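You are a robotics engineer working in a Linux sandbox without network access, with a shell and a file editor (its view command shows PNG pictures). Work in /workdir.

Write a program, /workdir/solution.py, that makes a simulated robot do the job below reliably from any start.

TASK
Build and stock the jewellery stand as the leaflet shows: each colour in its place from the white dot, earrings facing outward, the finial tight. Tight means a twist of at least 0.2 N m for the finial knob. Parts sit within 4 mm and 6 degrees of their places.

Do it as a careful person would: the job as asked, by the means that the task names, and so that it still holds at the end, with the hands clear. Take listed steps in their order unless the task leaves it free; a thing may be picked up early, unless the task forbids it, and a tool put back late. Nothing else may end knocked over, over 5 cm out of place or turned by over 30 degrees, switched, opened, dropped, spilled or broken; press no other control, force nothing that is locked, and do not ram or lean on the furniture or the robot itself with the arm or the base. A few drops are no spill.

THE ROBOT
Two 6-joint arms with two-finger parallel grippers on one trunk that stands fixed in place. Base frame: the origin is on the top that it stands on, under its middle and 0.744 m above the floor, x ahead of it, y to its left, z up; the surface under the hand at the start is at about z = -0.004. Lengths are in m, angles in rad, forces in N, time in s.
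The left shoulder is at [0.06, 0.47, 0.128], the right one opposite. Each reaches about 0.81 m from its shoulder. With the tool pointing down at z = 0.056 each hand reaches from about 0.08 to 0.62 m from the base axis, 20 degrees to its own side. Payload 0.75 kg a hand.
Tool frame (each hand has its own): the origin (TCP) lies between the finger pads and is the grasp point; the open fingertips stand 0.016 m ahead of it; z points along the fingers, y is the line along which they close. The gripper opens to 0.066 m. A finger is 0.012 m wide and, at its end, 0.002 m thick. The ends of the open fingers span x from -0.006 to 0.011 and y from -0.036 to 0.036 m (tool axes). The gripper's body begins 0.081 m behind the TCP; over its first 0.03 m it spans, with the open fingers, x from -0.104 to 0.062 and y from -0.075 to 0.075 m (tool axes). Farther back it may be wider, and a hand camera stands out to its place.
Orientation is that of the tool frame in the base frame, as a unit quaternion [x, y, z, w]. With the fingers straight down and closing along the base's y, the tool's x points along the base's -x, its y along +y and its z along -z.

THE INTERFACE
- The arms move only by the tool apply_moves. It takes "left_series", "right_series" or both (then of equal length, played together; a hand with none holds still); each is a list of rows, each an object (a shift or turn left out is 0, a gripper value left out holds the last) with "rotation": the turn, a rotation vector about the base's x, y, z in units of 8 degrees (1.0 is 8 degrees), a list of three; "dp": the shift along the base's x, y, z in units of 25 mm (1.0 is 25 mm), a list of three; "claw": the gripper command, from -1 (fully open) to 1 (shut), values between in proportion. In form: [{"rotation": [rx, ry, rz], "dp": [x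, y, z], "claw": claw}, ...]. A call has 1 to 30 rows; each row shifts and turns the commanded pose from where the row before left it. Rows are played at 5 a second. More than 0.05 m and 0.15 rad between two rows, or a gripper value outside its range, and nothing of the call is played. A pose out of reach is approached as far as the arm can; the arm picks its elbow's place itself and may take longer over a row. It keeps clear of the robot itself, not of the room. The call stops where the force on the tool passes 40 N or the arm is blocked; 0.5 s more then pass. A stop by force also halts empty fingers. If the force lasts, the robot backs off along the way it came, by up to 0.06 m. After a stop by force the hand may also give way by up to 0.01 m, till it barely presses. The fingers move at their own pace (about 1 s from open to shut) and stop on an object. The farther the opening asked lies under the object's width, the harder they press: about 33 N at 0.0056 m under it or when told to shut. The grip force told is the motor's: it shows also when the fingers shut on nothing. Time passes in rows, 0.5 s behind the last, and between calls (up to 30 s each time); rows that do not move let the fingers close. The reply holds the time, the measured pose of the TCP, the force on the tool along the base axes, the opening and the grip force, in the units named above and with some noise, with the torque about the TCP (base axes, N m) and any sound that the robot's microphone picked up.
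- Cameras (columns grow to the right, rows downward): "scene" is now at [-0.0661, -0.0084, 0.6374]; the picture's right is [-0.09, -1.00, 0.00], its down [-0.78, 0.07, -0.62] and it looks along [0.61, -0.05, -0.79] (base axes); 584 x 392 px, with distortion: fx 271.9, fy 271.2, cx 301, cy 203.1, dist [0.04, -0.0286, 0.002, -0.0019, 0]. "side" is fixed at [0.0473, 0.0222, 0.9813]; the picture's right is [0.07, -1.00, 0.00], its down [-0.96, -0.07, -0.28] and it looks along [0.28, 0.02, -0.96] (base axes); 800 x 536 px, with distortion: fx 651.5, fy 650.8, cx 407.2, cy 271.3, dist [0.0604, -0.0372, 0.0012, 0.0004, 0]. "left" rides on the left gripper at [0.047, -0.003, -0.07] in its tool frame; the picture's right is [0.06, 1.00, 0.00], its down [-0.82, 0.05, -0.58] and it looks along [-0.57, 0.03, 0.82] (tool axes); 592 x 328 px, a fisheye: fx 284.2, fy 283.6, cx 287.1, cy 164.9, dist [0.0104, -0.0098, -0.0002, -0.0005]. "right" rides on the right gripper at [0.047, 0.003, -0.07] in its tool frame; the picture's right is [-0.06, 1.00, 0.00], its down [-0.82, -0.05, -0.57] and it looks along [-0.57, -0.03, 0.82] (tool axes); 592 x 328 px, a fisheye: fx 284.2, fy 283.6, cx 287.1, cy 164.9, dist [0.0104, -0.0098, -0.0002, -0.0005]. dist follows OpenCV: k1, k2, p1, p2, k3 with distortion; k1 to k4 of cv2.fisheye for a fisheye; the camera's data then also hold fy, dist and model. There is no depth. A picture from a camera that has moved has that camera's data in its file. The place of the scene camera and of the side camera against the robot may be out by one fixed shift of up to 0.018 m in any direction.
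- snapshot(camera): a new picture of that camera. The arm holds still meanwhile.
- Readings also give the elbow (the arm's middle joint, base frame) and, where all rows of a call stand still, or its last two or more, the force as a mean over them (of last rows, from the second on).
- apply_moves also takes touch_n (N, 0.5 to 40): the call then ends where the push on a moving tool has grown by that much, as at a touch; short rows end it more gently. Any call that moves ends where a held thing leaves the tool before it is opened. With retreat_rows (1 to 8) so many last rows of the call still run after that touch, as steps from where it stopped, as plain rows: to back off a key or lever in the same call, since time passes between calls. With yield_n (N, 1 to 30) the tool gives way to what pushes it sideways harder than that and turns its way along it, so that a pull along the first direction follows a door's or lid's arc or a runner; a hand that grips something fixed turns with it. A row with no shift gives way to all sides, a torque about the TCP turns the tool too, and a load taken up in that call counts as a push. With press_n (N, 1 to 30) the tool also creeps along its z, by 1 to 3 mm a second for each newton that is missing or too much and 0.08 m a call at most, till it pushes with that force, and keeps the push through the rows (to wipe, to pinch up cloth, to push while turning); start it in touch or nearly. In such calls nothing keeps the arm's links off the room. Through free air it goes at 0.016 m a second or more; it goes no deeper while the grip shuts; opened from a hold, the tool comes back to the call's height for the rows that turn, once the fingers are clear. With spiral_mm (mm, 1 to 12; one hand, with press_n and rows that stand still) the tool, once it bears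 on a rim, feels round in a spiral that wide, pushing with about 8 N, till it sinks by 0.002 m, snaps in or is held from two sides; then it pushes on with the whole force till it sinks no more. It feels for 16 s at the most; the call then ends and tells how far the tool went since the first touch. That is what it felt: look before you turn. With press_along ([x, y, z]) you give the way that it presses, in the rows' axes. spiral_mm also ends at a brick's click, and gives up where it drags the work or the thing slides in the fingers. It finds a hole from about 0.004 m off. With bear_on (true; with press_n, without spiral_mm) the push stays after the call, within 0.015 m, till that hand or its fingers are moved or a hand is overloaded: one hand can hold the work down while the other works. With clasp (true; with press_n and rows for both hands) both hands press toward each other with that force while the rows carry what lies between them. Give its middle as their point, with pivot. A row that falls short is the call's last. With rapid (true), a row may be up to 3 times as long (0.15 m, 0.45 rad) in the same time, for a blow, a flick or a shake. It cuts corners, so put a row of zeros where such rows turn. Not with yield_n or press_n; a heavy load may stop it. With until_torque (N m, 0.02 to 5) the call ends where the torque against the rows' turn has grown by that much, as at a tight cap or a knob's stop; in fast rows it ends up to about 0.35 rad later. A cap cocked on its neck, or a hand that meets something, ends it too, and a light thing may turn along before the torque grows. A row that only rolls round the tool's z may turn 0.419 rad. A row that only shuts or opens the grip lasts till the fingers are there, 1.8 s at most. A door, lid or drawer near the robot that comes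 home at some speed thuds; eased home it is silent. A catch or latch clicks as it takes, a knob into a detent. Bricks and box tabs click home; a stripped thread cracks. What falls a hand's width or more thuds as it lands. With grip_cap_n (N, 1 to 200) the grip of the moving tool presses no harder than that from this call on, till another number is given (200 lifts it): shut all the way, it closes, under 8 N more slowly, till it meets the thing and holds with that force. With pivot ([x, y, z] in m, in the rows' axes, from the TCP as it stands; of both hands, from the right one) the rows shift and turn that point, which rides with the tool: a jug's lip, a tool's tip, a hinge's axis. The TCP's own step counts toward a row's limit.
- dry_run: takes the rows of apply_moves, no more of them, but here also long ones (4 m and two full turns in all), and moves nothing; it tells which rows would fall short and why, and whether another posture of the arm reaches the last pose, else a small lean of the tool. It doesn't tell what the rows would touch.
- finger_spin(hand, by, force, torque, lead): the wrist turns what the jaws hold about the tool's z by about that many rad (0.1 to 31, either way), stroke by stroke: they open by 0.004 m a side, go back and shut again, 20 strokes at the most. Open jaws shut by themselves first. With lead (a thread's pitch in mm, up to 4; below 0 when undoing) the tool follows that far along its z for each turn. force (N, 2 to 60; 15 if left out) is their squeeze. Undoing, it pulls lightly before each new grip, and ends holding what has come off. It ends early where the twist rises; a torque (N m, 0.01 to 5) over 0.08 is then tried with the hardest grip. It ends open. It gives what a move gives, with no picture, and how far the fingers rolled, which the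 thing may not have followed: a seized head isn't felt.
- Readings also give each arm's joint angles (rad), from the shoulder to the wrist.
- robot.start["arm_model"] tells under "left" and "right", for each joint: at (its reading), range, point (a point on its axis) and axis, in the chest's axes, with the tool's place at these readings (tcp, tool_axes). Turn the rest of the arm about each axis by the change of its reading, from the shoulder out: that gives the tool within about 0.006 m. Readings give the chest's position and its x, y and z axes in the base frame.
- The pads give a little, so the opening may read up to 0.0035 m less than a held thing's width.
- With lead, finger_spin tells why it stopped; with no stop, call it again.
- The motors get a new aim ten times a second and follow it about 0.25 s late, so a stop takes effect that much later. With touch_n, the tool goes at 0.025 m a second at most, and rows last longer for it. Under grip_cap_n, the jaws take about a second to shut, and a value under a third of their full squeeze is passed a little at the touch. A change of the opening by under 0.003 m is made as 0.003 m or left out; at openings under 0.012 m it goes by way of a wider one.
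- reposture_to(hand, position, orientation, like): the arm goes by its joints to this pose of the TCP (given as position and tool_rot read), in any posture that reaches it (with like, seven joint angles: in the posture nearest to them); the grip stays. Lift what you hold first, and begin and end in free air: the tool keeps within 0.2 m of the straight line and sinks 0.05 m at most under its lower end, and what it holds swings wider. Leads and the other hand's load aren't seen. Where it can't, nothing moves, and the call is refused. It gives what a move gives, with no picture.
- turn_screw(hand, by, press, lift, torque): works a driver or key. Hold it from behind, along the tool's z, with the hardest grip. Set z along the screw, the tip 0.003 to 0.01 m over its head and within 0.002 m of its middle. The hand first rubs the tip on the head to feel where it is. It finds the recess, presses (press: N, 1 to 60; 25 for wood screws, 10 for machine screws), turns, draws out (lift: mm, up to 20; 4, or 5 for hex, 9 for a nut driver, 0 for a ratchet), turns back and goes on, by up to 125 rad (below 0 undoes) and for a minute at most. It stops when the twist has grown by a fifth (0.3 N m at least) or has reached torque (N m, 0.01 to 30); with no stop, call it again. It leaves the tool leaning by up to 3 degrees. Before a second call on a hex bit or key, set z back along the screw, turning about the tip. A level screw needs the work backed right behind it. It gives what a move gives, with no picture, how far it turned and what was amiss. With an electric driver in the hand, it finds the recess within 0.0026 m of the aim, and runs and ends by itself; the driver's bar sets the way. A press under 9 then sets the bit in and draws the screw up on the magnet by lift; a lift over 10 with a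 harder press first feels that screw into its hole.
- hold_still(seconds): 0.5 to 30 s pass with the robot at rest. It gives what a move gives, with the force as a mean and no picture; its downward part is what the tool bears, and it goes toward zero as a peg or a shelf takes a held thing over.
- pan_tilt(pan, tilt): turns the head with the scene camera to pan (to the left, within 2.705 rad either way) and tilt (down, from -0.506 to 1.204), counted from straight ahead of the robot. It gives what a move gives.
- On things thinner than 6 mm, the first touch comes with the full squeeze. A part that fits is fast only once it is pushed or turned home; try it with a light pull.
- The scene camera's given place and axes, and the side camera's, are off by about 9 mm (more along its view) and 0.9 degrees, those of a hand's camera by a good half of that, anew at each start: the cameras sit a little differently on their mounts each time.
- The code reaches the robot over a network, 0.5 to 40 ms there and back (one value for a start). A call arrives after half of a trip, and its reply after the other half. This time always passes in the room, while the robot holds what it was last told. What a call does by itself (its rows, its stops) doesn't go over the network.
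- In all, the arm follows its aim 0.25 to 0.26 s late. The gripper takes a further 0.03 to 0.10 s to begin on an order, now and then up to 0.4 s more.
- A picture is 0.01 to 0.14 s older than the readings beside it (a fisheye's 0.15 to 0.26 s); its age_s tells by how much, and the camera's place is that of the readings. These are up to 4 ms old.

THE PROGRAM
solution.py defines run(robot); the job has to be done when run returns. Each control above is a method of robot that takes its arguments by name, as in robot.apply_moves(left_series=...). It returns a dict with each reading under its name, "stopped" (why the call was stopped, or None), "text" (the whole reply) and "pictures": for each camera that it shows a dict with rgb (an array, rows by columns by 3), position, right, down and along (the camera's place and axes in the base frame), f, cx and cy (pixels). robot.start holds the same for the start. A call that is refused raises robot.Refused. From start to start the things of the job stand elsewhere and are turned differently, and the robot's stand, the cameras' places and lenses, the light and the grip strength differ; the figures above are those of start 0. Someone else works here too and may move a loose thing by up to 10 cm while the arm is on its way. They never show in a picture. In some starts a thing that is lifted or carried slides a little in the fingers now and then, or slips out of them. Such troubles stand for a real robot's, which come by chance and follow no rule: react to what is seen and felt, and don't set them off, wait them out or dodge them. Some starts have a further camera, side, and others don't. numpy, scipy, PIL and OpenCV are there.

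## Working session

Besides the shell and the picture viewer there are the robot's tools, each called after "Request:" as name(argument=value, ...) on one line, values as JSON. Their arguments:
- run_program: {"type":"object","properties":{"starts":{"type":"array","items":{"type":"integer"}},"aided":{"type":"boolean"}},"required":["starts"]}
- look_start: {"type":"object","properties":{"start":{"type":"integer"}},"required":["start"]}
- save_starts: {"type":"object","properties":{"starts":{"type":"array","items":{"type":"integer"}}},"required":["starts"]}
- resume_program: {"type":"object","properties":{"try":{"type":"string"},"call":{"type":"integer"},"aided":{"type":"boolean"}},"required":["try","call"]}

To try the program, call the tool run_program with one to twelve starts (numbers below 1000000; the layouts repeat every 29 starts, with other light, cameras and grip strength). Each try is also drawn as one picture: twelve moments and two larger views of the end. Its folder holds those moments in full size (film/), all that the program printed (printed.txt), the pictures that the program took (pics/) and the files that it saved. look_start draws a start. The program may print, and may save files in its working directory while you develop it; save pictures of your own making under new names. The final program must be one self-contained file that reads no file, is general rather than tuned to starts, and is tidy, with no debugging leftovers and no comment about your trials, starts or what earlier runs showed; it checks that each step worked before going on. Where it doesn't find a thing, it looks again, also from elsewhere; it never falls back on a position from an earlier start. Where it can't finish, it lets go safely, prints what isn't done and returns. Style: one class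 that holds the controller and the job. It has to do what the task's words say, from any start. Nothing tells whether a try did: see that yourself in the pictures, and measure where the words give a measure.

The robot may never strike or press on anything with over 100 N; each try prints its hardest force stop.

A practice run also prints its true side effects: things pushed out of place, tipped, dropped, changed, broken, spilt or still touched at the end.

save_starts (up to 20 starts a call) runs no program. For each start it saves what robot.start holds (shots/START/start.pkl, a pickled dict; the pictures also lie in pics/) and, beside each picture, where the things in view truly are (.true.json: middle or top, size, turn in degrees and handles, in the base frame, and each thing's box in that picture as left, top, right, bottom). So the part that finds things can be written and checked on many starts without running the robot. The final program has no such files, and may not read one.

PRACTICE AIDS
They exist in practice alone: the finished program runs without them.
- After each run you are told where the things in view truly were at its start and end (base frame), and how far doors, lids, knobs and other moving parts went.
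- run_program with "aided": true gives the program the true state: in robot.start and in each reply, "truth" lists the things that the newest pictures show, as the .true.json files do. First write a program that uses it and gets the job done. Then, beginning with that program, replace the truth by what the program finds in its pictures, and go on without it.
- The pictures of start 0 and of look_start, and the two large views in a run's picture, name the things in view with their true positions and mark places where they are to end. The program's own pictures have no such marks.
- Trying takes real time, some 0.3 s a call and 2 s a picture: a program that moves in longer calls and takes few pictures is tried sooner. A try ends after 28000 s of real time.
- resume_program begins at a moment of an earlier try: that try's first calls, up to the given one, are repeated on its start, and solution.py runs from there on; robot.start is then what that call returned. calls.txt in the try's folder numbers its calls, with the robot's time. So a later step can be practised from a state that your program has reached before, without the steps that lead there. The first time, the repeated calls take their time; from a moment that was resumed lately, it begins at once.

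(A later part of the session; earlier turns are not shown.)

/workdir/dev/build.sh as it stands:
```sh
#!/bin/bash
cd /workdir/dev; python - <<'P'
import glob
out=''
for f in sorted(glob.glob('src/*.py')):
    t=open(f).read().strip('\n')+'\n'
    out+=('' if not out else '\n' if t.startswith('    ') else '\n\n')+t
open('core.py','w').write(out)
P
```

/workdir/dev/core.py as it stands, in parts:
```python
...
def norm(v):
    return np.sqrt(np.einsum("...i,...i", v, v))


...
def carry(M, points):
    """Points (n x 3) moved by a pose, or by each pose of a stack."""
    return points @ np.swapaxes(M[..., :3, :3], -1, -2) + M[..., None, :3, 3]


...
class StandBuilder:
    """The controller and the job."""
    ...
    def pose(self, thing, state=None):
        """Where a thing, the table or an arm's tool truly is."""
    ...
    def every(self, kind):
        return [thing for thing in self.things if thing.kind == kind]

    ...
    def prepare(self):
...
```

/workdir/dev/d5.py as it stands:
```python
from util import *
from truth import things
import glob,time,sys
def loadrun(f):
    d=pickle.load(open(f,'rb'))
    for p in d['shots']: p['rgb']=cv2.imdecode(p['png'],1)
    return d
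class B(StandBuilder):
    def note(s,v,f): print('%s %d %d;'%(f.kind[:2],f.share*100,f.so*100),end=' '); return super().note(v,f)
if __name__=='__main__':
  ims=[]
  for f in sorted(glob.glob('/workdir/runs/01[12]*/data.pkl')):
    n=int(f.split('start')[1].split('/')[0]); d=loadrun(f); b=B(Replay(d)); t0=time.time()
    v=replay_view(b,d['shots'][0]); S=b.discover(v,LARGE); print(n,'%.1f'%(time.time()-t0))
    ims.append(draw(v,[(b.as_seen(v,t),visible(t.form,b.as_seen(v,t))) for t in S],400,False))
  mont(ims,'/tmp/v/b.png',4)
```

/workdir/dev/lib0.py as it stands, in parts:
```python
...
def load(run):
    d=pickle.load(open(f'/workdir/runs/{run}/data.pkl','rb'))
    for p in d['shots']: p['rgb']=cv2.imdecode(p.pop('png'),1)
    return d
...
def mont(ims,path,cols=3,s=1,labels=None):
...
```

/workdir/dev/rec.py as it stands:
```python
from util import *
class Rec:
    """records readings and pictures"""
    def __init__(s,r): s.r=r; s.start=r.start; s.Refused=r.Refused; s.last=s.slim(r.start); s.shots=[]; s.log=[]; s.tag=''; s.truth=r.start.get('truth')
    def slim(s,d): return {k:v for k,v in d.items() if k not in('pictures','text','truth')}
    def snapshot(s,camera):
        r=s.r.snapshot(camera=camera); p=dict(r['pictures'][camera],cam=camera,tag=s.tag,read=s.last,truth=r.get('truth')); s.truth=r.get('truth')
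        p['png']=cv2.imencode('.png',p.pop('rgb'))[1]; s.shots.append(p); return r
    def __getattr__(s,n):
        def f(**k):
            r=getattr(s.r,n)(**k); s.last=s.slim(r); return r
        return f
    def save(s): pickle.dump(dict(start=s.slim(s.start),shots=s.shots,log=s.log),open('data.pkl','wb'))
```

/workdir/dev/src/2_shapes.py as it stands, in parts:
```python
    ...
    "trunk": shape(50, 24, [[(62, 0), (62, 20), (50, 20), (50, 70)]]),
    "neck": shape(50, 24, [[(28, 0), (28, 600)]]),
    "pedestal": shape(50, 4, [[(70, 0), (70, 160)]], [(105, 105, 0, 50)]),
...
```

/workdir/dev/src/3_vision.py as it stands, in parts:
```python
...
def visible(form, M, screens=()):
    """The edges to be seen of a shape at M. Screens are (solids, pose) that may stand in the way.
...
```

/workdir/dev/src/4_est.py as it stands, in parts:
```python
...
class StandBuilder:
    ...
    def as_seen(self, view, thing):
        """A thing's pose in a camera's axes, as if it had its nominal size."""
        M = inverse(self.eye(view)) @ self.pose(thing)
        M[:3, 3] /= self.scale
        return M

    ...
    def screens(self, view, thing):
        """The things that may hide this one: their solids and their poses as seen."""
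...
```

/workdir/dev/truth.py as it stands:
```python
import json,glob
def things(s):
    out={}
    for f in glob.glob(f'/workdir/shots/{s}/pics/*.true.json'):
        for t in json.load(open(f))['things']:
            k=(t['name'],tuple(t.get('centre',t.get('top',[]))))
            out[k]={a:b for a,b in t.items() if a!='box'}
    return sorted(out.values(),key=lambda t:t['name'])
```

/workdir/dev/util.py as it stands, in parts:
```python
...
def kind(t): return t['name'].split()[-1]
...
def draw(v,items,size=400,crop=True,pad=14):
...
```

View /workdir/start0/pics/000_side.png

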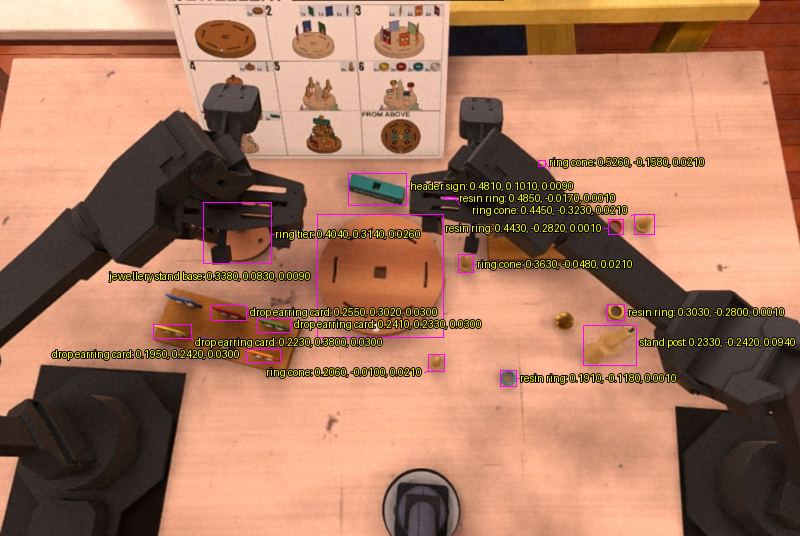

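```bash
cd /workdir && cat solution.py && cat dev/lib0.py | head -60 && python - <<'P'
import sys; sys.path.insert(0,'dev')
from truth import things
for t in things(0): print(t)
P
df -h /workdir /tmp | head; du -sh runs
```

```text
import os; os.environ['OPENBLAS_NUM_THREADS']='1'
import sys; sys.path.insert(0,'/workdir/dev')
from rec import *
def run(robot):
    b=StandBuilder(robot); b.flip=.0005; b.ff=1; b.gain=.4; rng=np.random.default_rng(1)
    for a in b.arms: b.follow(a,b.spaced(a,[a.q,a.q-[0,.25,0,0,0,0],PARKED*a.signs]))
    a=b.arms[0]; out={}
    for name,(b.flip,b.ff,b.gain,opt) in dict(A=(.0005,1,.4,{}),B=(.002,1,.4,{}),C=(.002,.6,.6,{}),D=(1,0,1,{}),E=(.002,1,.4,dict(touch_n=20))).items():
        L=[]
        for i in range(5):
            G=frame([.25+.1*rng.random(),.12+.05*rng.random(),.14])@turn(2,rng.normal())@turn(1,np.pi+rng.normal()*.2)
            b.travel(a,b.joints(a,frame(UP*.04)@G)); E=[]
            for k in range(8):
                q0=a.q; c0=a.command.copy(); b.slide(a,G,**opt); E.append(np.r_[(b.pose(a)-G)[:3,3],a.q-b.joints(a,G),a.lag,a.command-c0])
            L.append(E)
        out[name]=L=np.array(L); print(name,np.sqrt((L[:,:,:2]**2).mean((0,2)))*1e3,np.sqrt((L[:,:,2]**2).mean(0))*1e3)
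    # tiny rows
    for size in (0,.001,.01,.1):
        P=[]
        for k in range(8):
            r=robot.apply_moves(left_series=[dict(dp=[0,0,size/25*(-1)**k])]); P.append(r['left_position'])
        print(size,np.std(P,0)*1e3)
    pickle.dump(out,open('o.pkl','wb'))
import numpy as np, cv2, pickle
from scipy.spatial.transform import Rotation as Rot
J=[0,1,3,4,5,6]
def rv(v): return cv2.Rodrigues(np.asarray(v,float))[0]
def logr(R): return Rot.from_matrix(R).as_rotvec()
def T(R=np.eye(3),p=(0,0,0)):
    M=np.eye(4); M[:3,:3]=R; M[:3,3]=p; return M
def inv(M): return T(M[:3,:3].T,-M[:3,:3].T@M[:3,3])
def ap(M,P): return np.asarray(P)@M[:3,:3].T+M[:3,3]
DOWN=np.diag([-1.,1,-1])
def down(yaw,pitch=0,roll=0): return rv([0,0,yaw])@DOWN@rv([0,pitch,0])@rv([roll,0,0])
def campose(p): return T(orth(np.stack([p['right'],p['down'],p['along']],1)),p['position'])
def orth(R):
    u,_,v=np.linalg.svd(R); return u@v
def project(p,X):
    X=np.asarray(X,float); d=p['dist']
    if p['model']=='fisheye':
        r=np.hypot(X[...,0],X[...,1])+1e-12; t=np.arctan2(r,X[...,2]); t2=t*t
        k=t*(1+t2*(d[0]+t2*(d[1]+t2*(d[2]+t2*d[3]))))/r
        x,y=X[...,0]*k,X[...,1]*k
    else:
        a,b=X[...,0]/X[...,2],X[...,1]/X[...,2]; r2=a*a+b*b; k=1+r2*(d[0]+r2*(d[1]+r2*d[4]))
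        x=a*k+2*d[2]*a*b+d[3]*(r2+2*a*a); y=b*k+d[2]*(r2+2*b*b)+2*d[3]*a*b
    return np.stack([x*p['f']+p['cx'],y*p['fy']+p['cy']],-1)
def rays(p,uv):
    uv=np.asarray(uv,float); d=p['dist']
    x=(uv[...,0]-p['cx'])/p['f']; y=(uv[...,1]-p['cy'])/p['fy']
    if p['model']=='fisheye':
        r=np.hypot(x,y)+1e-12; t=r.copy()
        for _ in range(8):
            t2=t*t; t=r/(1+t2*(d[0]+t2*(d[1]+t2*(d[2]+t2*d[3]))))
        return np.stack([x/r*np.sin(t),y/r*np.sin(t),np.cos(t)],-1)
    a,b=x.copy(),y.copy()
    for _ in range(10):
        r2=a*a+b*b; k=1+r2*(d[0]+r2*(d[1]+r2*d[4]))
        a,b=(x-2*d[2]*a*b-d[3]*(r2+2*a*a))/k,(y-d[2]*(r2+2*b*b)-2*d[3]*a*b)/k
    v=np.stack([a,b,np.ones_like(a)],-1); return v/np.linalg.norm(v,axis=-1,keepdims=True)
class Kin:
    def __init__(s,start,h):
        m=start['arm_model'][h]; C=T(np.array(start['chest axes']).T,start['chest position'])
        s.q0=np.array(m['at'])[J]; s.lim=np.array(m['range'])[J]
        s.pt=ap(C,np.array(m['point'])[J]); a=np.array(m['axis'])[J]@C[:3,:3].T; s.ax=a/np.linalg.norm(a,axis=1,keepdims=True)
        s.M=C@T(orth(np.array(m['tool_axes']).T),m['tcp'])
    def fk(s,q,full=False):
        A=np.eye(4); P=[];X=[]
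        for i in range(6):
            P.append(ap(A,s.pt[i])); X.append(A[:3,:3]@s.ax[i])
            R=rv(s.ax[i]*(q[i]-s.q0[i])); A=A@T(R,s.pt[i]-R@s.pt[i])
        A=A@s.M
        if not full: return A
        P=np.array(P);X=np.array(X)
        return A,np.vstack([np.cross(X,A[:3,3]-P).T,X.T]),P,X
    def ik(s,M,q):
        q=np.array(q,float)
        for _ in range(60):
            A,Jm,_,_=s.fk(q,True); e=np.r_[M[:3,3]-A[:3,3],logr(M[:3,:3]@A[:3,:3].T)]
            if np.abs(e).max()<1e-6: break
            dq=np.linalg.solve(Jm.T@Jm+1e-5*np.eye(6),Jm.T@e); q+=dq*min(1,0.4/np.abs(dq).max())
        ok=np.abs(e).max()<1e-4 and (q>s.lim[:,0]).all() and (q<s.lim[:,1]).all()
        return q,ok
{'name': 'drop earring card', 'centre': [0.255, 0.302, 0.03], 'size': [0.039, 0.005, 0.059], 'yaw': -101.0, 'tilt': 2, 'foot_top_z': [0.001, 0.06]}
{'name': 'drop earring card', 'centre': [0.195, 0.242, 0.03], 'size': [0.039, 0.005, 0.059], 'yaw': -101.0, 'tilt': 2, 'foot_top_z': [0.001, 0.06]}
{'name': 'drop earring card', 'centre': [0.223, 0.38, 0.03], 'size': [0.039, 0.005, 0.059], 'yaw': -101.0, 'tilt': 2, 'foot_top_z': [0.001, 0.06]}
{'name': 'drop earring card', 'centre': [0.241, 0.233, 0.03], 'size': [0.039, 0.005, 0.059], 'yaw': -101.0, 'tilt': 2, 'foot_top_z': [0.001, 0.06]}
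{'name': 'header sign', 'centre': [0.481, 0.101, 0.009], 'size': [0.09, 0.022, 0.025], 'yaw': -103.0, 'tilt': 0, 'foot_top_z': [-0.004, 0.021]}
{'name': 'jewellery stand base', 'centre': [0.338, 0.083, 0.009], 'size': [0.192, 0.192, 0.026], 'yaw': -90.0, 'tilt': 0, 'foot_top_z': [-0.004, 0.022]}
{'name': 'resin ring', 'centre': [0.485, -0.017, 0.001], 'size': [0.023, 0.023, 0.01], 'yaw': -90.0, 'tilt': 0, 'foot_top_z': [-0.004, 0.006]}
{'name': 'resin ring', 'centre': [0.191, -0.118, 0.001], 'size': [0.023, 0.023, 0.01], 'yaw': 15.0, 'tilt': 0, 'foot_top_z': [-0.004, 0.006]}
{'name': 'resin ring', 'centre': [0.443, -0.282, 0.001], 'size': [0.023, 0.023, 0.01], 'yaw': -88.0, 'tilt': 0, 'foot_top_z': [-0.004, 0.006]}
{'name': 'resin ring', 'centre': [0.303, -0.28, 0.001], 'size': [0.023, 0.023, 0.01], 'yaw': 171.0, 'tilt': 0, 'foot_top_z': [-0.004, 0.006]}
{'name': 'ring cone', 'centre': [0.363, -0.048, 0.021], 'size': [0.024, 0.024, 0.049], 'yaw': 22.0, 'tilt': 0, 'foot_top_z': [-0.004, 0.045]}
{'name': 'ring cone', 'centre': [0.206, -0.01, 0.021], 'size': [0.024, 0.024, 0.049], 'yaw': -127.0, 'tilt': 0, 'foot_top_z': [-0.004, 0.045]}
{'name': 'ring cone', 'centre': [0.526, -0.158, 0.021], 'size': [0.024, 0.024, 0.049], 'yaw': 12.0, 'tilt': 0, 'foot_top_z': [-0.004, 0.045]}
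{'name': 'ring cone', 'centre': [0.445, -0.323, 0.021], 'size': [0.024, 0.024, 0.049], 'yaw': -83.0, 'tilt': 0, 'foot_top_z': [-0.004, 0.045]}
{'name': 'ring tier', 'centre': [0.404, 0.314, 0.026], 'size': [0.114, 0.114, 0.061], 'yaw': -77.0, 'tilt': 0, 'foot_top_z': [-0.004, 0.057]}
{'name': 'stand post', 'centre': [0.233, -0.242, 0.094], 'size': [0.031, 0.031, 0.196], 'yaw': -75.0, 'tilt': 0, 'foot_top_z': [-0.004, 0.192]}
Filesystem      Size  Used Avail Use% Mounted on
/dev/vda        252G  3.0G   79G   4% /
/dev/vda        252G  3.0G   79G   4% /
542M	runs
```

```bash
cd /workdir && sed -i 's/(28, 600)/(28, 380)/' dev/src/2_shapes.py && dev/build.sh && cat > dev/rec.py <<'E'
from util import *
import time,traceback
class Rec:
    """records readings and pictures"""
    def __init__(s,r): s.r=r; s.start=r.start; s.Refused=r.Refused; s.last=s.slim(r.start); s.shots=[]; s.log=[]; s.calls=[]; s.tag=''; s.truth=r.start.get('truth')
    def slim(s,d): return {k:v for k,v in d.items() if k not in('pictures','truth')}
    def where(s): return '/'.join(f.name for f in traceback.extract_stack() if f.filename.endswith('core.py'))
    def snapshot(s,camera):
        r=s.r.snapshot(camera=camera); p=dict(r['pictures'][camera],cam=camera,tag=s.where(),read=s.last,truth=r.get('truth'),call=len(s.calls)); s.truth=r.get('truth')
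        p['png']=cv2.imencode('.png',p.pop('rgb'))[1]; s.shots.append(p); s.calls.append(('snapshot',camera,len(s.shots)-1,p['tag'])); return r
    def __getattr__(s,n):
        def f(**k):
            r=getattr(s.r,n)(**k); s.last=s.slim(r); s.calls.append((n,k,s.last,s.where())); return r
        return f
    def save(s,**k): pickle.dump(dict(start=s.slim(s.start),shots=s.shots,log=s.log,calls=s.calls,**k),open('data.pkl','wb'))
E
cat > solution.py <<'E'
import os; os.environ['OPENBLAS_NUM_THREADS']='1'
import sys; sys.path.insert(0,'/workdir/dev')
from rec import *
def run(robot):
    r=Rec(robot); b=StandBuilder(r); b.dbg=[]
    try: b.prepare()
    except Exception as e: print(traceback.format_exc()[-300:])
    print('t',b.reading['time'],'shots',len(r.shots),'cpu %.0f'%time.process_time())
    r.save(dbg=b.dbg,things=[(t.kind,t.colour,b.pose(t),t.evidence) for t in b.things],scale=b.scale)
E
```

```text
(no output)
```

Request:
run_program(starts=[2,4,6,7,8,11,14,15], aided=true)

```text
start 2: the program ran to its end; ended at 262 s after 105 calls; force stops 0; side effects: none; picture: runs/014_start2/film.png
truly, at the start (base frame, m): jewellery stand base middle [0.274, -0.031, 0.005], turned -92.0 degrees; stand post middle [0.356, 0.156, 0.088], turned 163.0 degrees; ring tier middle [0.377, 0.273, 0.022], turned 178.0 degrees; header sign middle [0.132, -0.215, 0.005], turned -50.0 degrees; ring cone middle [0.449, -0.246, 0.016], turned -127.0 degrees; resin ring middle [0.138, -0.325, -0.003], turned -31.0 degrees; ring cone middle [0.391, -0.328, 0.016], turned -110.0 degrees; resin ring middle [0.514, -0.262, -0.003], turned 121.0 degrees; ring cone middle [0.221, -0.255, 0.016], turned -20.0 degrees; resin ring middle [0.238, -0.435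, -0.003], turned -2.0 degrees; ring cone middle [0.216, -0.305, 0.016], turned 53.0 degrees; resin ring middle [0.238, -0.367, -0.003], turned 68.0 degrees; drop earring card middle [0.25, 0.247, 0.025], turned -79.0 degrees; drop earring card middle [0.218, 0.171, 0.025], turned -79.0 degrees; drop earring card middle [0.192, 0.306, 0.025], turned -79.0 degrees; drop earring card middle [0.263, 0.18, 0.025], turned -79.0 degrees
truly, at the end (base frame, m): jewellery stand base middle [0.274, -0.031, 0.005], turned -92.0 degrees; stand post middle [0.356, 0.156, 0.088], turned 163.0 degrees; ring tier middle [0.377, 0.273, 0.022], turned 178.0 degrees; header sign middle [0.132, -0.215, 0.005], turned -50.0 degrees; ring cone middle [0.449, -0.246, 0.016], turned -127.0 degrees; resin ring middle [0.138, -0.325, -0.003], turned -31.0 degrees; ring cone middle [0.391, -0.328, 0.016], turned -110.0 degrees; resin ring middle [0.514, -0.262, -0.003], turned 121.0 degrees; ring cone middle [0.221, -0.255, 0.016], turned -20.0 degrees; resin ring middle [0.238, -0.435, -0.003], turned -2.0 degrees; ring cone middle [0.216, -0.305, 0.016], turned 53.0 degrees; resin ring middle [0.238, -0.367, -0.003], turned 68.0 degrees; drop earring card middle [0.25, 0.247, 0.025], turned -79.0 degrees; drop earring card middle [0.218, 0.171, 0.025], turned -79.0 degrees; drop earring card middle [0.192, 0.306, 0.025], turned -79.0 degrees; drop earring card middle [0.263, 0.18, 0.025], turned -79.0 degrees
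   try: b.prepare()
         ~~~~~~~~~^^
  File "/workdir/dev/core.py", line 1039, in prepare
    self.read_rack()
    ~~~~~~~~~~~~~~^^
  File "/workdir/dev/core.py", line 1013, in read_rack
    raise Unfinished("the rack is not where it was seen")
core.Unfinished: the rack is not where it was seen

t 262.0 shots 44 cpu 48

start 4: the program ran to its end; ended at 298 s after 120 calls; force stops 0; side effects: none; picture: runs/014_start4/film.png
truly, at the start (base frame, m): jewellery stand base middle [0.231, -0.053, 0.012], turned -87.0 degrees; stand post middle [0.383, -0.018, 0.098], turned -171.0 degrees; ring tier middle [0.385, 0.144, 0.029], turned 16.0 degrees; header sign middle [0.474, 0.281, 0.012], turned -15.0 degrees; ring cone middle [0.494, -0.094, 0.024], turned 23.0 degrees; resin ring middle [0.369, -0.461, 0.004], turned 49.0 degrees; ring cone middle [0.437, -0.176, 0.024], turned 94.0 degrees; resin ring middle [0.295, -0.187, 0.004], turned -36.0 degrees; ring cone middle [0.514, -0.3, 0.024], turned -69.0 degrees; resin ring middle [0.264, -0.422, 0.004], turned 33.0 degrees; ring cone middle [0.307, -0.242, 0.024], turned -1.0 degrees; resin ring middle [0.225, -0.369, 0.004], turned -102.0 degrees; drop earring card middle [0.256, 0.203, 0.033], turned -92.0 degrees; drop earring card middle [0.206, 0.134, 0.033], turned -92.0 degrees; drop earring card middle [0.21, 0.275, 0.033], turned -92.0 degrees; drop earring card middle [0.254, 0.133, 0.033], turned -92.0 degrees
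truly, at the end (base frame, m): jewellery stand base middle [0.231, -0.053, 0.012], turned -87.0 degrees; stand post middle [0.383, -0.018, 0.098], turned -171.0 degrees; ring tier middle [0.385, 0.144, 0.029], turned 16.0 degrees; header sign middle [0.474, 0.281, 0.012], turned -15.0 degrees; ring cone middle [0.494, -0.094, 0.024], turned 23.0 degrees; resin ring middle [0.369, -0.461, 0.004], turned 49.0 degrees; ring cone middle [0.437, -0.176, 0.024], turned 94.0 degrees; resin ring middle [0.295, -0.187, 0.004], turned -36.0 degrees; ring cone middle [0.514, -0.3, 0.024], turned -69.0 degrees; resin ring middle [0.264, -0.422, 0.004], turned 33.0 degrees; ring cone middle [0.307, -0.242, 0.024], turned -1.0 degrees; resin ring middle [0.225, -0.369, 0.004], turned -102.0 degrees; drop earring card middle [0.256, 0.203, 0.033], turned -92.0 degrees; drop earring card middle [0.206, 0.134, 0.033], turned -92.0 degrees; drop earring card middle [0.21, 0.275, 0.033], turned -92.0 degrees; drop earring card middle [0.254, 0.133, 0.033], turned -92.0 degrees
t 297.7 shots 50 cpu 56

start 6: the program ran to its end; ended at 112 s after 53 calls; force stops 0; side effects: none; picture: runs/014_start6/film.png
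truly, at the start (base frame, m): jewellery stand base middle [0.246, -0.054, 0.011], turned -180.0 degrees; stand post middle [0.446, -0.145, 0.093], turned 140.0 degrees; ring tier middle [0.397, 0.115, 0.028], turned -100.0 degrees; header sign middle [0.462, -0.065, 0.011], turned -90.0 degrees; ring cone middle [0.252, -0.265, 0.022], turned 126.0 degrees; resin ring middle [0.251, -0.438, 0.003], turned 150.0 degrees; ring cone middle [0.222, -0.308, 0.022], turned -1.0 degrees; resin ring middle [0.352, -0.211, 0.003], turned -117.0 degrees; ring cone middle [0.182, -0.214, 0.022], turned -133.0 degrees; resin ring middle [0.385, -0.12, 0.003], turned 61.0 degrees; ring cone middle [0.497, -0.367, 0.022], turned 140.0 degrees; resin ring middle [0.095, -0.203, 0.003], turned -89.0 degrees; drop earring card middle [0.299, 0.165, 0.031], turned -95.0 degrees; drop earring card middle [0.249, 0.101, 0.031], turned -95.0 degrees; drop earring card middle [0.26, 0.235, 0.031], turned -95.0 degrees; drop earring card middle [0.294, 0.098, 0.031], turned -95.0 degrees
truly, at the end (base frame, m): jewellery stand base middle [0.246, -0.054, 0.011], turned -180.0 degrees; stand post middle [0.446, -0.145, 0.093], turned 140.0 degrees; ring tier middle [0.397, 0.115, 0.028], turned -100.0 degrees; header sign middle [0.462, -0.065, 0.011], turned -90.0 degrees; ring cone middle [0.252, -0.265, 0.022], turned 126.0 degrees; resin ring middle [0.251, -0.438, 0.003], turned 150.0 degrees; ring cone middle [0.222, -0.308, 0.022], turned -1.0 degrees; resin ring middle [0.352, -0.211, 0.003], turned -117.0 degrees; ring cone middle [0.182, -0.214, 0.022], turned -133.0 degrees; resin ring middle [0.385, -0.12, 0.003], turned 61.0 degrees; ring cone middle [0.497, -0.367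, 0.022], turned 140.0 degrees; resin ring middle [0.095, -0.203, 0.003], turned -89.0 degrees; drop earring card middle [0.299, 0.165, 0.031], turned -95.0 degrees; drop earring card middle [0.249, 0.101, 0.031], turned -95.0 degrees; drop earring card middle [0.26, 0.235, 0.031], turned -95.0 degrees; drop earring card middle [0.294, 0.098, 0.031], turned -95.0 degrees
ev/core.py", line 1037, in prepare
    self.overview([kind for kind in LARGE if kind != "base"])
    ~~~~~~~~~~~~~^^^^^^^^^^^^^^^^^^^^^^^^^^^^^^^^^^^^^^^^^^^^
  File "/workdir/dev/core.py", line 947, in overview
    raise Unfinished("not found: " + ", ".join(kinds))
core.Unfinished: not found: post

t 111.5 shots 25 cpu 18

start 7: the program ran to its end; ended at 196 s after 82 calls; force stops 0; side effects: none; picture: runs/014_start7/film.png
truly, at the start (base frame, m): jewellery stand base middle [0.29, 0.062, 0.012], turned 180.0 degrees; stand post middle [0.531, -0.346, 0.096], turned 175.0 degrees; ring tier middle [0.41, 0.27, 0.029], turned 103.0 degrees; header sign middle [0.475, 0.049, 0.012], turned 113.0 degrees; ring cone middle [0.261, -0.13, 0.023], turned 26.0 degrees; resin ring middle [0.309, -0.093, 0.004], turned 161.0 degrees; ring cone middle [0.432, -0.06, 0.023], turned -44.0 degrees; resin ring middle [0.533, -0.102, 0.004], turned 26.0 degrees; ring cone middle [0.2, -0.115, 0.023], turned -91.0 degrees; resin ring middle [0.233, -0.227, 0.004], turned 26.0 degrees; ring cone middle [0.49, -0.288, 0.023], turned -64.0 degrees; resin ring middle [0.633, -0.192, 0.004], turned -7.0 degrees; drop earring card middle [0.297, 0.34, 0.033], turned -86.0 degrees; drop earring card middle [0.256, 0.267, 0.033], turned -86.0 degrees; drop earring card middle [0.246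, 0.406, 0.033], turned -86.0 degrees; drop earring card middle [0.302, 0.271, 0.033], turned -86.0 degrees
truly, at the end (base frame, m): jewellery stand base middle [0.29, 0.062, 0.012], turned 180.0 degrees; stand post middle [0.531, -0.346, 0.096], turned 175.0 degrees; ring tier middle [0.41, 0.27, 0.029], turned 103.0 degrees; header sign middle [0.475, 0.049, 0.012], turned 113.0 degrees; ring cone middle [0.261, -0.13, 0.023], turned 26.0 degrees; resin ring middle [0.309, -0.093, 0.004], turned 161.0 degrees; ring cone middle [0.432, -0.06, 0.023], turned -44.0 degrees; resin ring middle [0.533, -0.102, 0.004], turned 26.0 degrees; ring cone middle [0.2, -0.115, 0.023], turned -91.0 degrees; resin ring middle [0.233, -0.227, 0.004], turned 26.0 degrees; ring cone middle [0.49, -0.288, 0.023], turned -64.0 degrees; resin ring middle [0.633, -0.192, 0.004], turned -7.0 degrees; drop earring card middle [0.297, 0.34, 0.033], turned -86.0 degrees; drop earring card middle [0.256, 0.267, 0.033], turned -86.0 degrees; drop earring card middle [0.246, 0.406, 0.033], turned -86.0 degrees; drop earring card middle [0.302, 0.271, 0.033], turned -86.0 degrees
t 195.5 shots 37 cpu 39

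start 8: the program ran to its end; ended at 176 s after 69 calls; force stops 0; side effects: none; picture: runs/014_start8/film.png
truly, at the start (base frame, m): jewellery stand base middle [0.19, 0.131, 0.008], turned -106.0 degrees; stand post middle [0.412, 0.085, 0.095], turned -9.0 degrees; ring tier middle [0.43, 0.366, 0.026], turned 100.0 degrees; header sign middle [0.348, 0.15, 0.008], turned -84.0 degrees; ring cone middle [0.307, -0.129, 0.02], turned -32.0 degrees; resin ring middle [0.352, -0.286, 0.0], turned 98.0 degrees; ring cone middle [0.192, -0.109, 0.02], turned -85.0 degrees; resin ring middle [0.269, -0.078, 0.0], turned -4.0 degrees; ring cone middle [0.282, -0.278, 0.02], turned -151.0 degrees; resin ring middle [0.454, 0.04, 0.0], turned 178.0 degrees; ring cone middle [0.435, -0.194, 0.02], turned -94.0 degrees; resin ring middle [0.49, 0.137, 0.0], turned -78.0 degrees; drop earring card middle [0.271, 0.392, 0.03], turned -122.0 degrees; drop earring card middle [0.192, 0.356, 0.03], turned -122.0 degrees; drop earring card middle [0.268, 0.478, 0.03], turned -122.0 degrees; drop earring card middle [0.232, 0.331, 0.03], turned -122.0 degrees
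truly, at the end (base frame, m): jewellery stand base middle [0.19, 0.131, 0.008], turned -106.0 degrees; stand post middle [0.412, 0.085, 0.095], turned -9.0 degrees; ring tier middle [0.43, 0.366, 0.026], turned 100.0 degrees; header sign middle [0.348, 0.15, 0.008], turned -84.0 degrees; ring cone middle [0.307, -0.129, 0.02], turned -32.0 degrees; resin ring middle [0.352, -0.286, 0.0], turned 98.0 degrees; ring cone middle [0.192, -0.109, 0.02], turned -85.0 degrees; resin ring middle [0.269, -0.078, 0.0], turned -4.0 degrees; ring cone middle [0.282, -0.278, 0.02], turned -151.0 degrees; resin ring middle [0.454, 0.04, 0.0], turned 178.0 degrees; ring cone middle [0.435, -0.194, 0.02], turned -94.0 degrees; resin ring middle [0.49, 0.137, 0.0], turned -78.0 degrees; drop earring card middle [0.271, 0.392, 0.03], turned -122.0 degrees; drop earring card middle [0.192, 0.356, 0.03], turned -122.0 degrees; drop earring card middle [0.268, 0.478, 0.03], turned -122.0 degrees; drop earring card middle [0.232, 0.331, 0.03], turned -122.0 degrees
   try: b.prepare()
         ~~~~~~~~~^^
  File "/workdir/dev/core.py", line 1039, in prepare
    self.read_rack()
    ~~~~~~~~~~~~~~^^
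  File "/workdir/dev/core.py", line 1013, in read_rack
    raise Unfinished("the rack is not where it was seen")
core.Unfinished: the rack is not where it was seen

t 176.2 shots 29 cpu 26

start 11: the program ran to its end; ended at 240 s after 105 calls; force stops 0; side effects: none; picture: runs/014_start11/film.png
truly, at the start (base frame, m): jewellery stand base middle [0.305, 0.077, 0.011], turned -98.0 degrees; stand post middle [0.49, -0.265, 0.095], turned 39.0 degrees; ring tier middle [0.386, 0.434, 0.028], turned 91.0 degrees; header sign middle [0.456, 0.151, 0.011], turned -64.0 degrees; ring cone middle [0.237, -0.084, 0.023], turned -41.0 degrees; resin ring middle [0.291, -0.258, 0.003], turned 158.0 degrees; ring cone middle [0.301, -0.121, 0.023], turned -142.0 degrees; resin ring middle [0.114, 0.024, 0.003], turned -122.0 degrees; ring cone middle [0.243, -0.279, 0.023], turned 34.0 degrees; resin ring middle [0.471, -0.274, 0.003], turned -147.0 degrees; ring cone middle [0.182, -0.3, 0.023], turned -173.0 degrees; resin ring middle [0.313, -0.07, 0.003], turned 18.0 degrees; drop earring card middle [0.27, 0.317, 0.032], turned -82.0 degrees; drop earring card middle [0.234, 0.242, 0.032], turned -82.0 degrees; drop earring card middle [0.215, 0.379, 0.032], turned -82.0 degrees; drop earring card middle [0.28, 0.249, 0.032], turned -82.0 degrees
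truly, at the end (base frame, m): jewellery stand base middle [0.305, 0.077, 0.011], turned -98.0 degrees; stand post middle [0.49, -0.265, 0.095], turned 39.0 degrees; ring tier middle [0.386, 0.434, 0.028], turned 91.0 degrees; header sign middle [0.456, 0.151, 0.011], turned -64.0 degrees; ring cone middle [0.237, -0.084, 0.023], turned -41.0 degrees; resin ring middle [0.291, -0.258, 0.003], turned 158.0 degrees; ring cone middle [0.301, -0.121, 0.023], turned -142.0 degrees; resin ring middle [0.114, 0.024, 0.003], turned -122.0 degrees; ring cone middle [0.243, -0.279, 0.023], turned 34.0 degrees; resin ring middle [0.471, -0.274, 0.003], turned -147.0 degrees; ring cone middle [0.182, -0.3, 0.023], turned -173.0 degrees; resin ring middle [0.313, -0.07, 0.003], turned 18.0 degrees; drop earring card middle [0.27, 0.317, 0.032], turned -82.0 degrees; drop earring card middle [0.234, 0.242, 0.032], turned -82.0 degrees; drop earring card middle [0.215, 0.379, 0.032], turned -82.0 degrees; drop earring card middle [0.28, 0.249, 0.032], turned -82.0 degrees
, in run
    try: b.prepare()
         ~~~~~~~~~^^
  File "/workdir/dev/core.py", line 1039, in prepare
    self.read_rack()
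    ~~~~~~~~~~~~~~^^
  File "/workdir/dev/core.py", line 1026, in read_rack
    raise Unfinished("the cards cannot be made out")
core.Unfinished: the cards cannot be made out

t 239.6 shots 46 cpu 40

start 14: the program ran to its end; ended at 257 s after 107 calls; force stops 0; side effects: none; picture: runs/014_start14/film.png
truly, at the start (base frame, m): jewellery stand base middle [0.195, -0.025, 0.011], turned -129.0 degrees; stand post middle [0.35, -0.331, 0.096], turned 145.0 degrees; ring tier middle [0.42, 0.356, 0.029], turned -35.0 degrees; header sign middle [0.508, -0.199, 0.011], turned -107.0 degrees; ring cone middle [0.418, 0.095, 0.023], turned 6.0 degrees; resin ring middle [0.387, -0.41, 0.003], turned 173.0 degrees; ring cone middle [0.269, -0.217, 0.023], turned -120.0 degrees; resin ring middle [0.359, 0.047, 0.003], turned 138.0 degrees; ring cone middle [0.379, 0.101, 0.023], turned -99.0 degrees; resin ring middle [0.437, -0.322, 0.003], turned 65.0 degrees; ring cone middle [0.383, -0.022, 0.023], turned 78.0 degrees; resin ring middle [0.603, -0.209, 0.003], turned 42.0 degrees; drop earring card middle [0.259, 0.255, 0.033], turned -60.0 degrees; drop earring card middle [0.254, 0.171, 0.033], turned -60.0 degrees; drop earring card middle [0.184, 0.292, 0.033], turned -60.0 degrees; drop earring card middle [0.295, 0.195, 0.033], turned -60.0 degrees
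truly, at the end (base frame, m): jewellery stand base middle [0.195, -0.025, 0.011], turned -129.0 degrees; stand post middle [0.35, -0.331, 0.096], turned 145.0 degrees; ring tier middle [0.42, 0.356, 0.029], turned -35.0 degrees; header sign middle [0.508, -0.199, 0.011], turned -107.0 degrees; ring cone middle [0.418, 0.095, 0.023], turned 6.0 degrees; resin ring middle [0.387, -0.41, 0.003], turned 173.0 degrees; ring cone middle [0.269, -0.217, 0.023], turned -120.0 degrees; resin ring middle [0.359, 0.047, 0.003], turned 138.0 degrees; ring cone middle [0.379, 0.101, 0.023], turned -99.0 degrees; resin ring middle [0.437, -0.322, 0.003], turned 65.0 degrees; ring cone middle [0.383, -0.022, 0.023], turned 78.0 degrees; resin ring middle [0.603, -0.209, 0.003], turned 42.0 degrees; drop earring card middle [0.259, 0.255, 0.033], turned -60.0 degrees; drop earring card middle [0.254, 0.171, 0.033], turned -60.0 degrees; drop earring card middle [0.184, 0.292, 0.033], turned -60.0 degrees; drop earring card middle [0.295, 0.195, 0.033], turned -60.0 degrees
t 256.9 shots 48 cpu 54

start 15: the program ran to its end; ended at 52 s after 20 calls; force stops 0; side effects: none; picture: runs/014_start15/film.png
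truly, at the start (base frame, m): jewellery stand base middle [0.188, 0.005, 0.007], turned 162.0 degrees; stand post middle [0.434, 0.088, 0.091], turned 7.0 degrees; ring tier middle [0.482, 0.266, 0.024], turned 165.0 degrees; header sign middle [0.575, -0.239, 0.007], turned -151.0 degrees; ring cone middle [0.352, 0.094, 0.018], turned -21.0 degrees; resin ring middle [0.299, -0.19, -0.001], turned 42.0 degrees; ring cone middle [0.192, -0.327, 0.018], turned 31.0 degrees; resin ring middle [0.184, 0.155, -0.001], turned -102.0 degrees; ring cone middle [0.238, -0.244, 0.018], turned 100.0 degrees; resin ring middle [0.517, -0.375, -0.001], turned -41.0 degrees; ring cone middle [0.317, -0.368, 0.018], turned 172.0 degrees; resin ring middle [0.215, -0.289, -0.001], turned 57.0 degrees; drop earring card middle [0.332, 0.303, 0.028], turned -69.0 degrees; drop earring card middle [0.314, 0.221, 0.028], turned -69.0 degrees; drop earring card middle [0.264, 0.351, 0.028], turned -69.0 degrees; drop earring card middle [0.357, 0.238, 0.028], turned -69.0 degrees
truly, at the end (base frame, m): jewellery stand base middle [0.188, 0.005, 0.007], turned 162.0 degrees; stand post middle [0.434, 0.088, 0.091], turned 7.0 degrees; ring tier middle [0.482, 0.266, 0.024], turned 165.0 degrees; header sign middle [0.575, -0.239, 0.007], turned -151.0 degrees; ring cone middle [0.352, 0.094, 0.018], turned -21.0 degrees; resin ring middle [0.299, -0.19, -0.001], turned 42.0 degrees; ring cone middle [0.192, -0.327, 0.018], turned 31.0 degrees; resin ring middle [0.184, 0.155, -0.001], turned -102.0 degrees; ring cone middle [0.238, -0.244, 0.018], turned 100.0 degrees; resin ring middle [0.517, -0.375, -0.001], turned -41.0 degrees; ring cone middle [0.317, -0.368, 0.018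], turned 172.0 degrees; resin ring middle [0.215, -0.289, -0.001], turned 57.0 degrees; drop earring card middle [0.332, 0.303, 0.028], turned -69.0 degrees; drop earring card middle [0.314, 0.221, 0.028], turned -69.0 degrees; drop earring card middle [0.264, 0.351, 0.028], turned -69.0 degrees; drop earring card middle [0.357, 0.238, 0.028], turned -69.0 degrees
/dev/core.py", line 989, in calibrate
    self.travel(arm, stops.pop(0), WIDEST)
    ~~~~~~~~~~~^^^^^^^^^^^^^^^^^^^^^^^^^^^
  File "/workdir/dev/core.py", line 807, in travel
    raise Unfinished("the " + arm.name + " arm was stopped on its way")
core.Unfinished: the left arm was stopped on its way

t 52.3 shots 9 cpu 7
```

```bash
cd /workdir/dev && cat > e1.py <<'E'
from d5 import *
for f in sorted(glob.glob('/workdir/runs/%s_*/data.pkl'%sys.argv[1])):
    n=int(f.split('start')[1].split('/')[0]); d=pickle.load(open(f,'rb')); T=things(n%29)
    print('==',n,'scale %.3f'%d['scale'],'search views',sum('search' in p['tag'] for p in d['shots']),'rack views',sum('read_rack' in p['tag'] for p in d['shots']))
    for c in d['calls']:
        if c[0]=='apply_moves' and (c[2]['stopped'] or 'out of reach' in c[2]['text']): print(c[2]['text'][:300],c[3])
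    out=[]
    for k,col,M,ev in d['things']:
        if k in('trunk','neck','pedestal','leaflet','block'): continue
        mid=carry(M,[UP*RESTS[k][0][0].height/2*d['scale']])[0]
        t=min(T,key=lambda t:norm(mid-t['centre'])); e=norm(mid-t['centre'])*1e3
        out.append('%s%s%s(%.0f)'%(k,'-'+col if col else '',' %.0f'%e+('' if kind(t)==k else '!'+kind(t)) if e<25 else ' ?%.2f,%.2f'%tuple(mid[:2]),ev))
    print('; '.join(out))
E
OPENBLAS_NUM_THREADS=1 python e1.py 014
```

```text
== 11 scale 0.961 search views 16 rack views 10
base 1(38); rack ?0.25,0.31(27); tier 2(23); sign 3(12); post 3(7); cone 2(22); cone 2(23); ring-yellow 3(14); finial ?0.48,-0.10(21); cone 3(14); ring-teal 3(13); ring-white 3(14); cone 3(18); ring-red 4(6); card 1(0); card ?0.26,0.39(0); card ?0.23,0.31(0); card 2(0); card 2(0); card 1(0)
== 14 scale 0.973 search views 25 rack views 3
base 4(49); rack ?0.24,0.25(30); tier 4(15); sign 7(14); post 6(10); cone 5(13); ring-teal 6(11); cone 3(10); cone 4(14); finial ?0.55,-0.10(18); ring-yellow 7(16); cone 6(12); ring-red 6(18); ring-white 6(10); card-yellow 2(0); card-blue ?0.23,0.32(0); card-purple ?0.22,0.23(0); card-red 4(0); card-orange 4(0); card-green 3(0)
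== 15 scale 0.972 search views 0 rack views 0
time: 52.3
left_position: [-0.126, 0.0156, 0.4434]
left_tool_rot: [0.813, 0.411, -0.097, 0.401]
left_wrist_force: [3.4, 2.5, -3.8]
left_moment: [-0.09, 0.05, -0.09]
left_opening: 0.0659
left_gripper_force: 0.2
left_joint angles: [2.19, 0.255, 0.0, 0.707, -0.6, 1.545, -0.201]
left_elbow: [-0.017, 0.3 prepare/calibrate/travel/follow/play
base 18(41); rack ?0.30,0.28(28); tier 20(16); sign 22(9); post 21(6)
== 2 scale 0.954 search views 22 rack views 2
rack ?0.23,0.25(29); base 4(28); sign 5(15); tier 4(16); post 3(8); finial ?0.14,0.07(22); ring-white 5(12); cone 8(13); cone ?0.60,0.17(5); cone 4(9); cone 5(11); cone 6(7); ring-teal 8(11); ring-yellow 5(12); ring-red 6(5); card 3(0); card ?0.24,0.32(0); card ?0.21,0.24(0); card 3(0); card 3(0); card 2(0)
== 4 scale 0.989 search views 24 rack views 6
base 5(41); rack ?0.24,0.20(31); tier 5(20); sign 5(11); post 6(8); finial ?0.35,-0.18(23); ring-teal 5(17); cone 6(16); cone 6(19); cone 5(19); cone 4(9); ring-yellow 5(16); ring-red 4(15); ring-white 4(15); card-yellow 4(0); card-blue ?0.26,0.28(0); card-purple ?0.21,0.21(0); card-red 3(0); card-orange 4(0); card-green 3(0)
== 6 scale 0.938 search views 0 rack views 0
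base 8(38); rack ?0.27,0.17(20); tier 5(17); sign 7(12); post 11(0)
== 7 scale 0.968 search views 15 rack views 2
base 9(37); rack ?0.28,0.35(26); tier 9(18); sign 12(11); post 11(5); cone 9(19); ring-white 10(12); cone 9(14); finial ?0.32,-0.24(17); cone 10(17); ring-red 10(13); cone 10(16); ring-teal 11(11); ring-yellow 9(4); card-yellow 9(0); card-blue ?0.30,0.42(0); card-purple ?0.26,0.34(0); card-red 9(0); card-orange 9(0); card-green 9(0)
== 8 scale 1.003 search views 8 rack views 1
base 8(38); tier 12(18); sign 9(12); rack ?0.23,0.42(12); post 8(4); cone 8(13); ring-teal 9(11); cone 7(12); ring-red 9(17); finial ?0.19,-0.03(17); ring-yellow 11(9); ring-white 7(15); cone 5(12); cone 7(12); card 24(0); card 25(0); card 25(0); card ?0.21,0.43(0); card 24(0); card ?0.25,0.49(0)
```

```bash
cd /workdir/dev && cat > rp.py <<'E'
"""exact replay of a recorded run (same code -> same calls); hooks may watch"""
from d5 import *
class Done(Exception): pass
class Again:
    Refused=ValueError
    def __init__(s,d): s.d=d; s.start=d['start']; s.k=0
    def nxt(s,n):
        if s.k>=len(s.d['calls']): raise Done()
        c=s.d['calls'][s.k]; s.k+=1
        if c[0]!=n: raise Done('diverged at %d'%s.k)
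        return c
    def snapshot(s,camera):
        s.p=s.d['shots'][s.nxt('snapshot')[2]]; return dict(pictures={camera:s.p},truth=s.p['truth'])
    def __getattr__(s,n): return lambda **k: s.nxt(n)[2]
def again(run,n,cls=StandBuilder,what='prepare'):
    d=loadrun(glob.glob('/workdir/runs/%s_start%d/data.pkl'%(run,n))[0]); b=cls(Again(d)); b.dbg=[]
    try: getattr(b,what)()
    except (Done,Unfinished) as e: print('end:',repr(e))
    return b
def pic(b,v,ts,size=400,crop=True,pad=14): return draw(v,[(b.as_seen(v,t),visible(t.form,b.as_seen(v,t),b.screens(v,t))) for t in ts],size,crop,pad)
E
cat > e2.py <<'E'
from rp import *
ims=[]
class B(StandBuilder):
    def measure(s,v,t,least=.45):
        f=super().measure(v,t,least)
        if t.kind=='rack' and len(ims)<12: print('rack %.2f %.1f'%(f.share,f.surprise)); ims.append(pic(s,v,[t]+s.every('card')))
        if t.kind=='card': print('%.2f %.1f;'%(f.share,f.surprise),end=' ')
        return f
for n in (2,8,11): b=again('014',n,B)
for x in b.dbg: print(x)
mont(ims,'/tmp/v/b.png',4)
E
OPENBLAS_NUM_THREADS=1 python e2.py
```

```text
rack 0.74 0.4
rack 0.75 0.1
rack 0.54 1.7
0.86 2.9; 0.91 2.6; 0.86 2.5; 0.81 2.2; 0.55 2.0; 0.80 1.8; rack 0.44 1.3
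end: Unfinished('the rack is not where it was seen')
rack 0.64 0.7
rack 0.64 0.5
rack 0.32 1.8
end: Unfinished('the rack is not where it was seen')
rack 0.78 0.6
rack 0.78 0.1
rack 0.92 1.4
0.85 1.5; 0.92 1.5; 0.86 1.5; 0.82 1.7; 0.71 1.5; 0.61 1.2; rack 0.87 4.8
0.83 1.2; 0.78 0.5; 0.92 1.0; 0.84 0.4; 0.85 0.8; 0.52 0.9; rack 0.79 2.4
0.81 0.9; 0.87 0.7; 0.84 1.5; 0.84 0.9; 0.82 1.3; 0.62 0.6; 0.74 0.1; 0.76 0.7; 0.79 0.4; 0.86 0.6; 0.87 0.6; 0.89 1.1; 0.86 0.5; 0.92 0.5; 0.85 0.6; 0.80 0.5; 0.70 0.5; 0.62 0.3; 0.83 1.3; 0.88 1.6; 0.76 1.2; 0.81 1.1; 0.68 0.6; 0.71 1.0; 0.75 1.0; 0.88 1.2; 0.80 0.6; 0.83 0.6; 0.74 0.3; 0.79 0.2; 0.71 1.3; 0.88 1.5; 0.80 0.9; 0.81 0.5; 0.75 0.3; 0.70 0.3; 0.83 0.5; 0.85 0.9; 0.81 1.0; 0.73 0.4; 0.72 0.7; 0.68 0.4; 0.86 0.9; 0.80 0.3; 0.83 0.6; 0.71 0.4; 0.74 1.0; 0.78 0.7; end: Unfinished('the cards cannot be made out')
(0, np.float64(0.3622528148636192), np.float64(0.16666666666666666), array([0.39, 1.38, 0.75]))
(1, np.float64(0.5083422970444179), np.float64(0.3333333333333333), array([-0.2 , -0.12,  0.77]))
(2, np.float64(0.33685799854413695), np.float64(0.5), array([ 0.71, -0.36,  0.81]))
(3, np.float64(0.47590584115738155), np.float64(0.3333333333333333), array([1.66, 0.17, 0.66]))
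(4, np.float64(0.3014037951842519), np.float64(0.3333333333333333), array([0.85, 1.37, 0.79]))
(5, np.float64(0.4342868372100271), np.float64(0.3333333333333333), array([-0.29,  0.81,  0.75]))
(0, np.float64(0.4742804470437012), np.float64(0.3333333333333333), array([0.34, 1.53, 0.82]))
(1, np.float64(0.5920539290127909), np.float64(0.16666666666666666), array([-0.15, -0.12,  0.81]))
(2, np.float64(0.48027180635760686), np.float64(0.3333333333333333), array([ 0.64, -0.28,  0.78]))
(3, np.float64(0.596850023776394), np.float64(0.3333333333333333), array([1.69, 0.23, 0.69]))
(4, np.float64(0.4527247116311833), np.float64(0.3333333333333333), array([0.84, 1.42, 0.79]))
(5, np.float64(0.5736790221436665), np.float64(0.3333333333333333), array([-0.23,  0.72,  0.77]))
(0, np.float64(0.32393570193274385), np.float64(0.3333333333333333), array([0.37, 1.46, 0.77]))
(1, np.float64(0.46095380609810455), np.float64(0.3333333333333333), array([-0.14, -0.11,  0.8 ]))
(2, np.float64(0.3307697877490543), np.float64(0.0), array([ 0.68, -0.25,  0.75]))
(3, np.float64(0.4663903869114627), np.float64(0.3333333333333333), array([1.6 , 0.15, 0.66]))
(4, np.float64(0.31386977581406306), np.float64(0.16666666666666666), array([0.85, 1.39, 0.78]))
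(5, np.float64(0.4502831685318039), np.float64(0.3333333333333333), array([-0.23,  0.75,  0.77]))
(3, np.float64(0.27673122265022293), np.float64(0.4166666666666667), array([1.84, 0.17, 0.71]))
(5, np.float64(0.3080095237202288), np.float64(0.0), array([-0.19,  0.93,  0.69]))
(0, np.float64(0.37232347658282966), np.float64(0.25), array([0.39, 1.43, 0.76]))
(1, np.float64(0.5121811161250536), np.float64(0.3333333333333333), array([-0.2 , -0.12,  0.8 ]))
(2, np.float64(0.347730015950342), np.float64(0.4166666666666667), array([ 0.71, -0.35,  0.83]))
(3, np.float64(0.4820427514860137), np.float64(0.3333333333333333), array([1.63, 0.14, 0.67]))
(4, np.float64(0.3073510109334712), np.float64(0.3333333333333333), array([0.84, 1.41, 0.8 ]))
(5, np.float64(0.4365108498189752), np.float64(0.4166666666666667), array([-0.27,  0.76,  0.78]))
(1, np.float64(0.3016076255251548), np.float64(0.16666666666666666), array([-0.18, -0.05,  0.76]))
(3, np.float64(0.27011674183612283), np.float64(0.25), array([1.66, 0.25, 0.7 ]))
```

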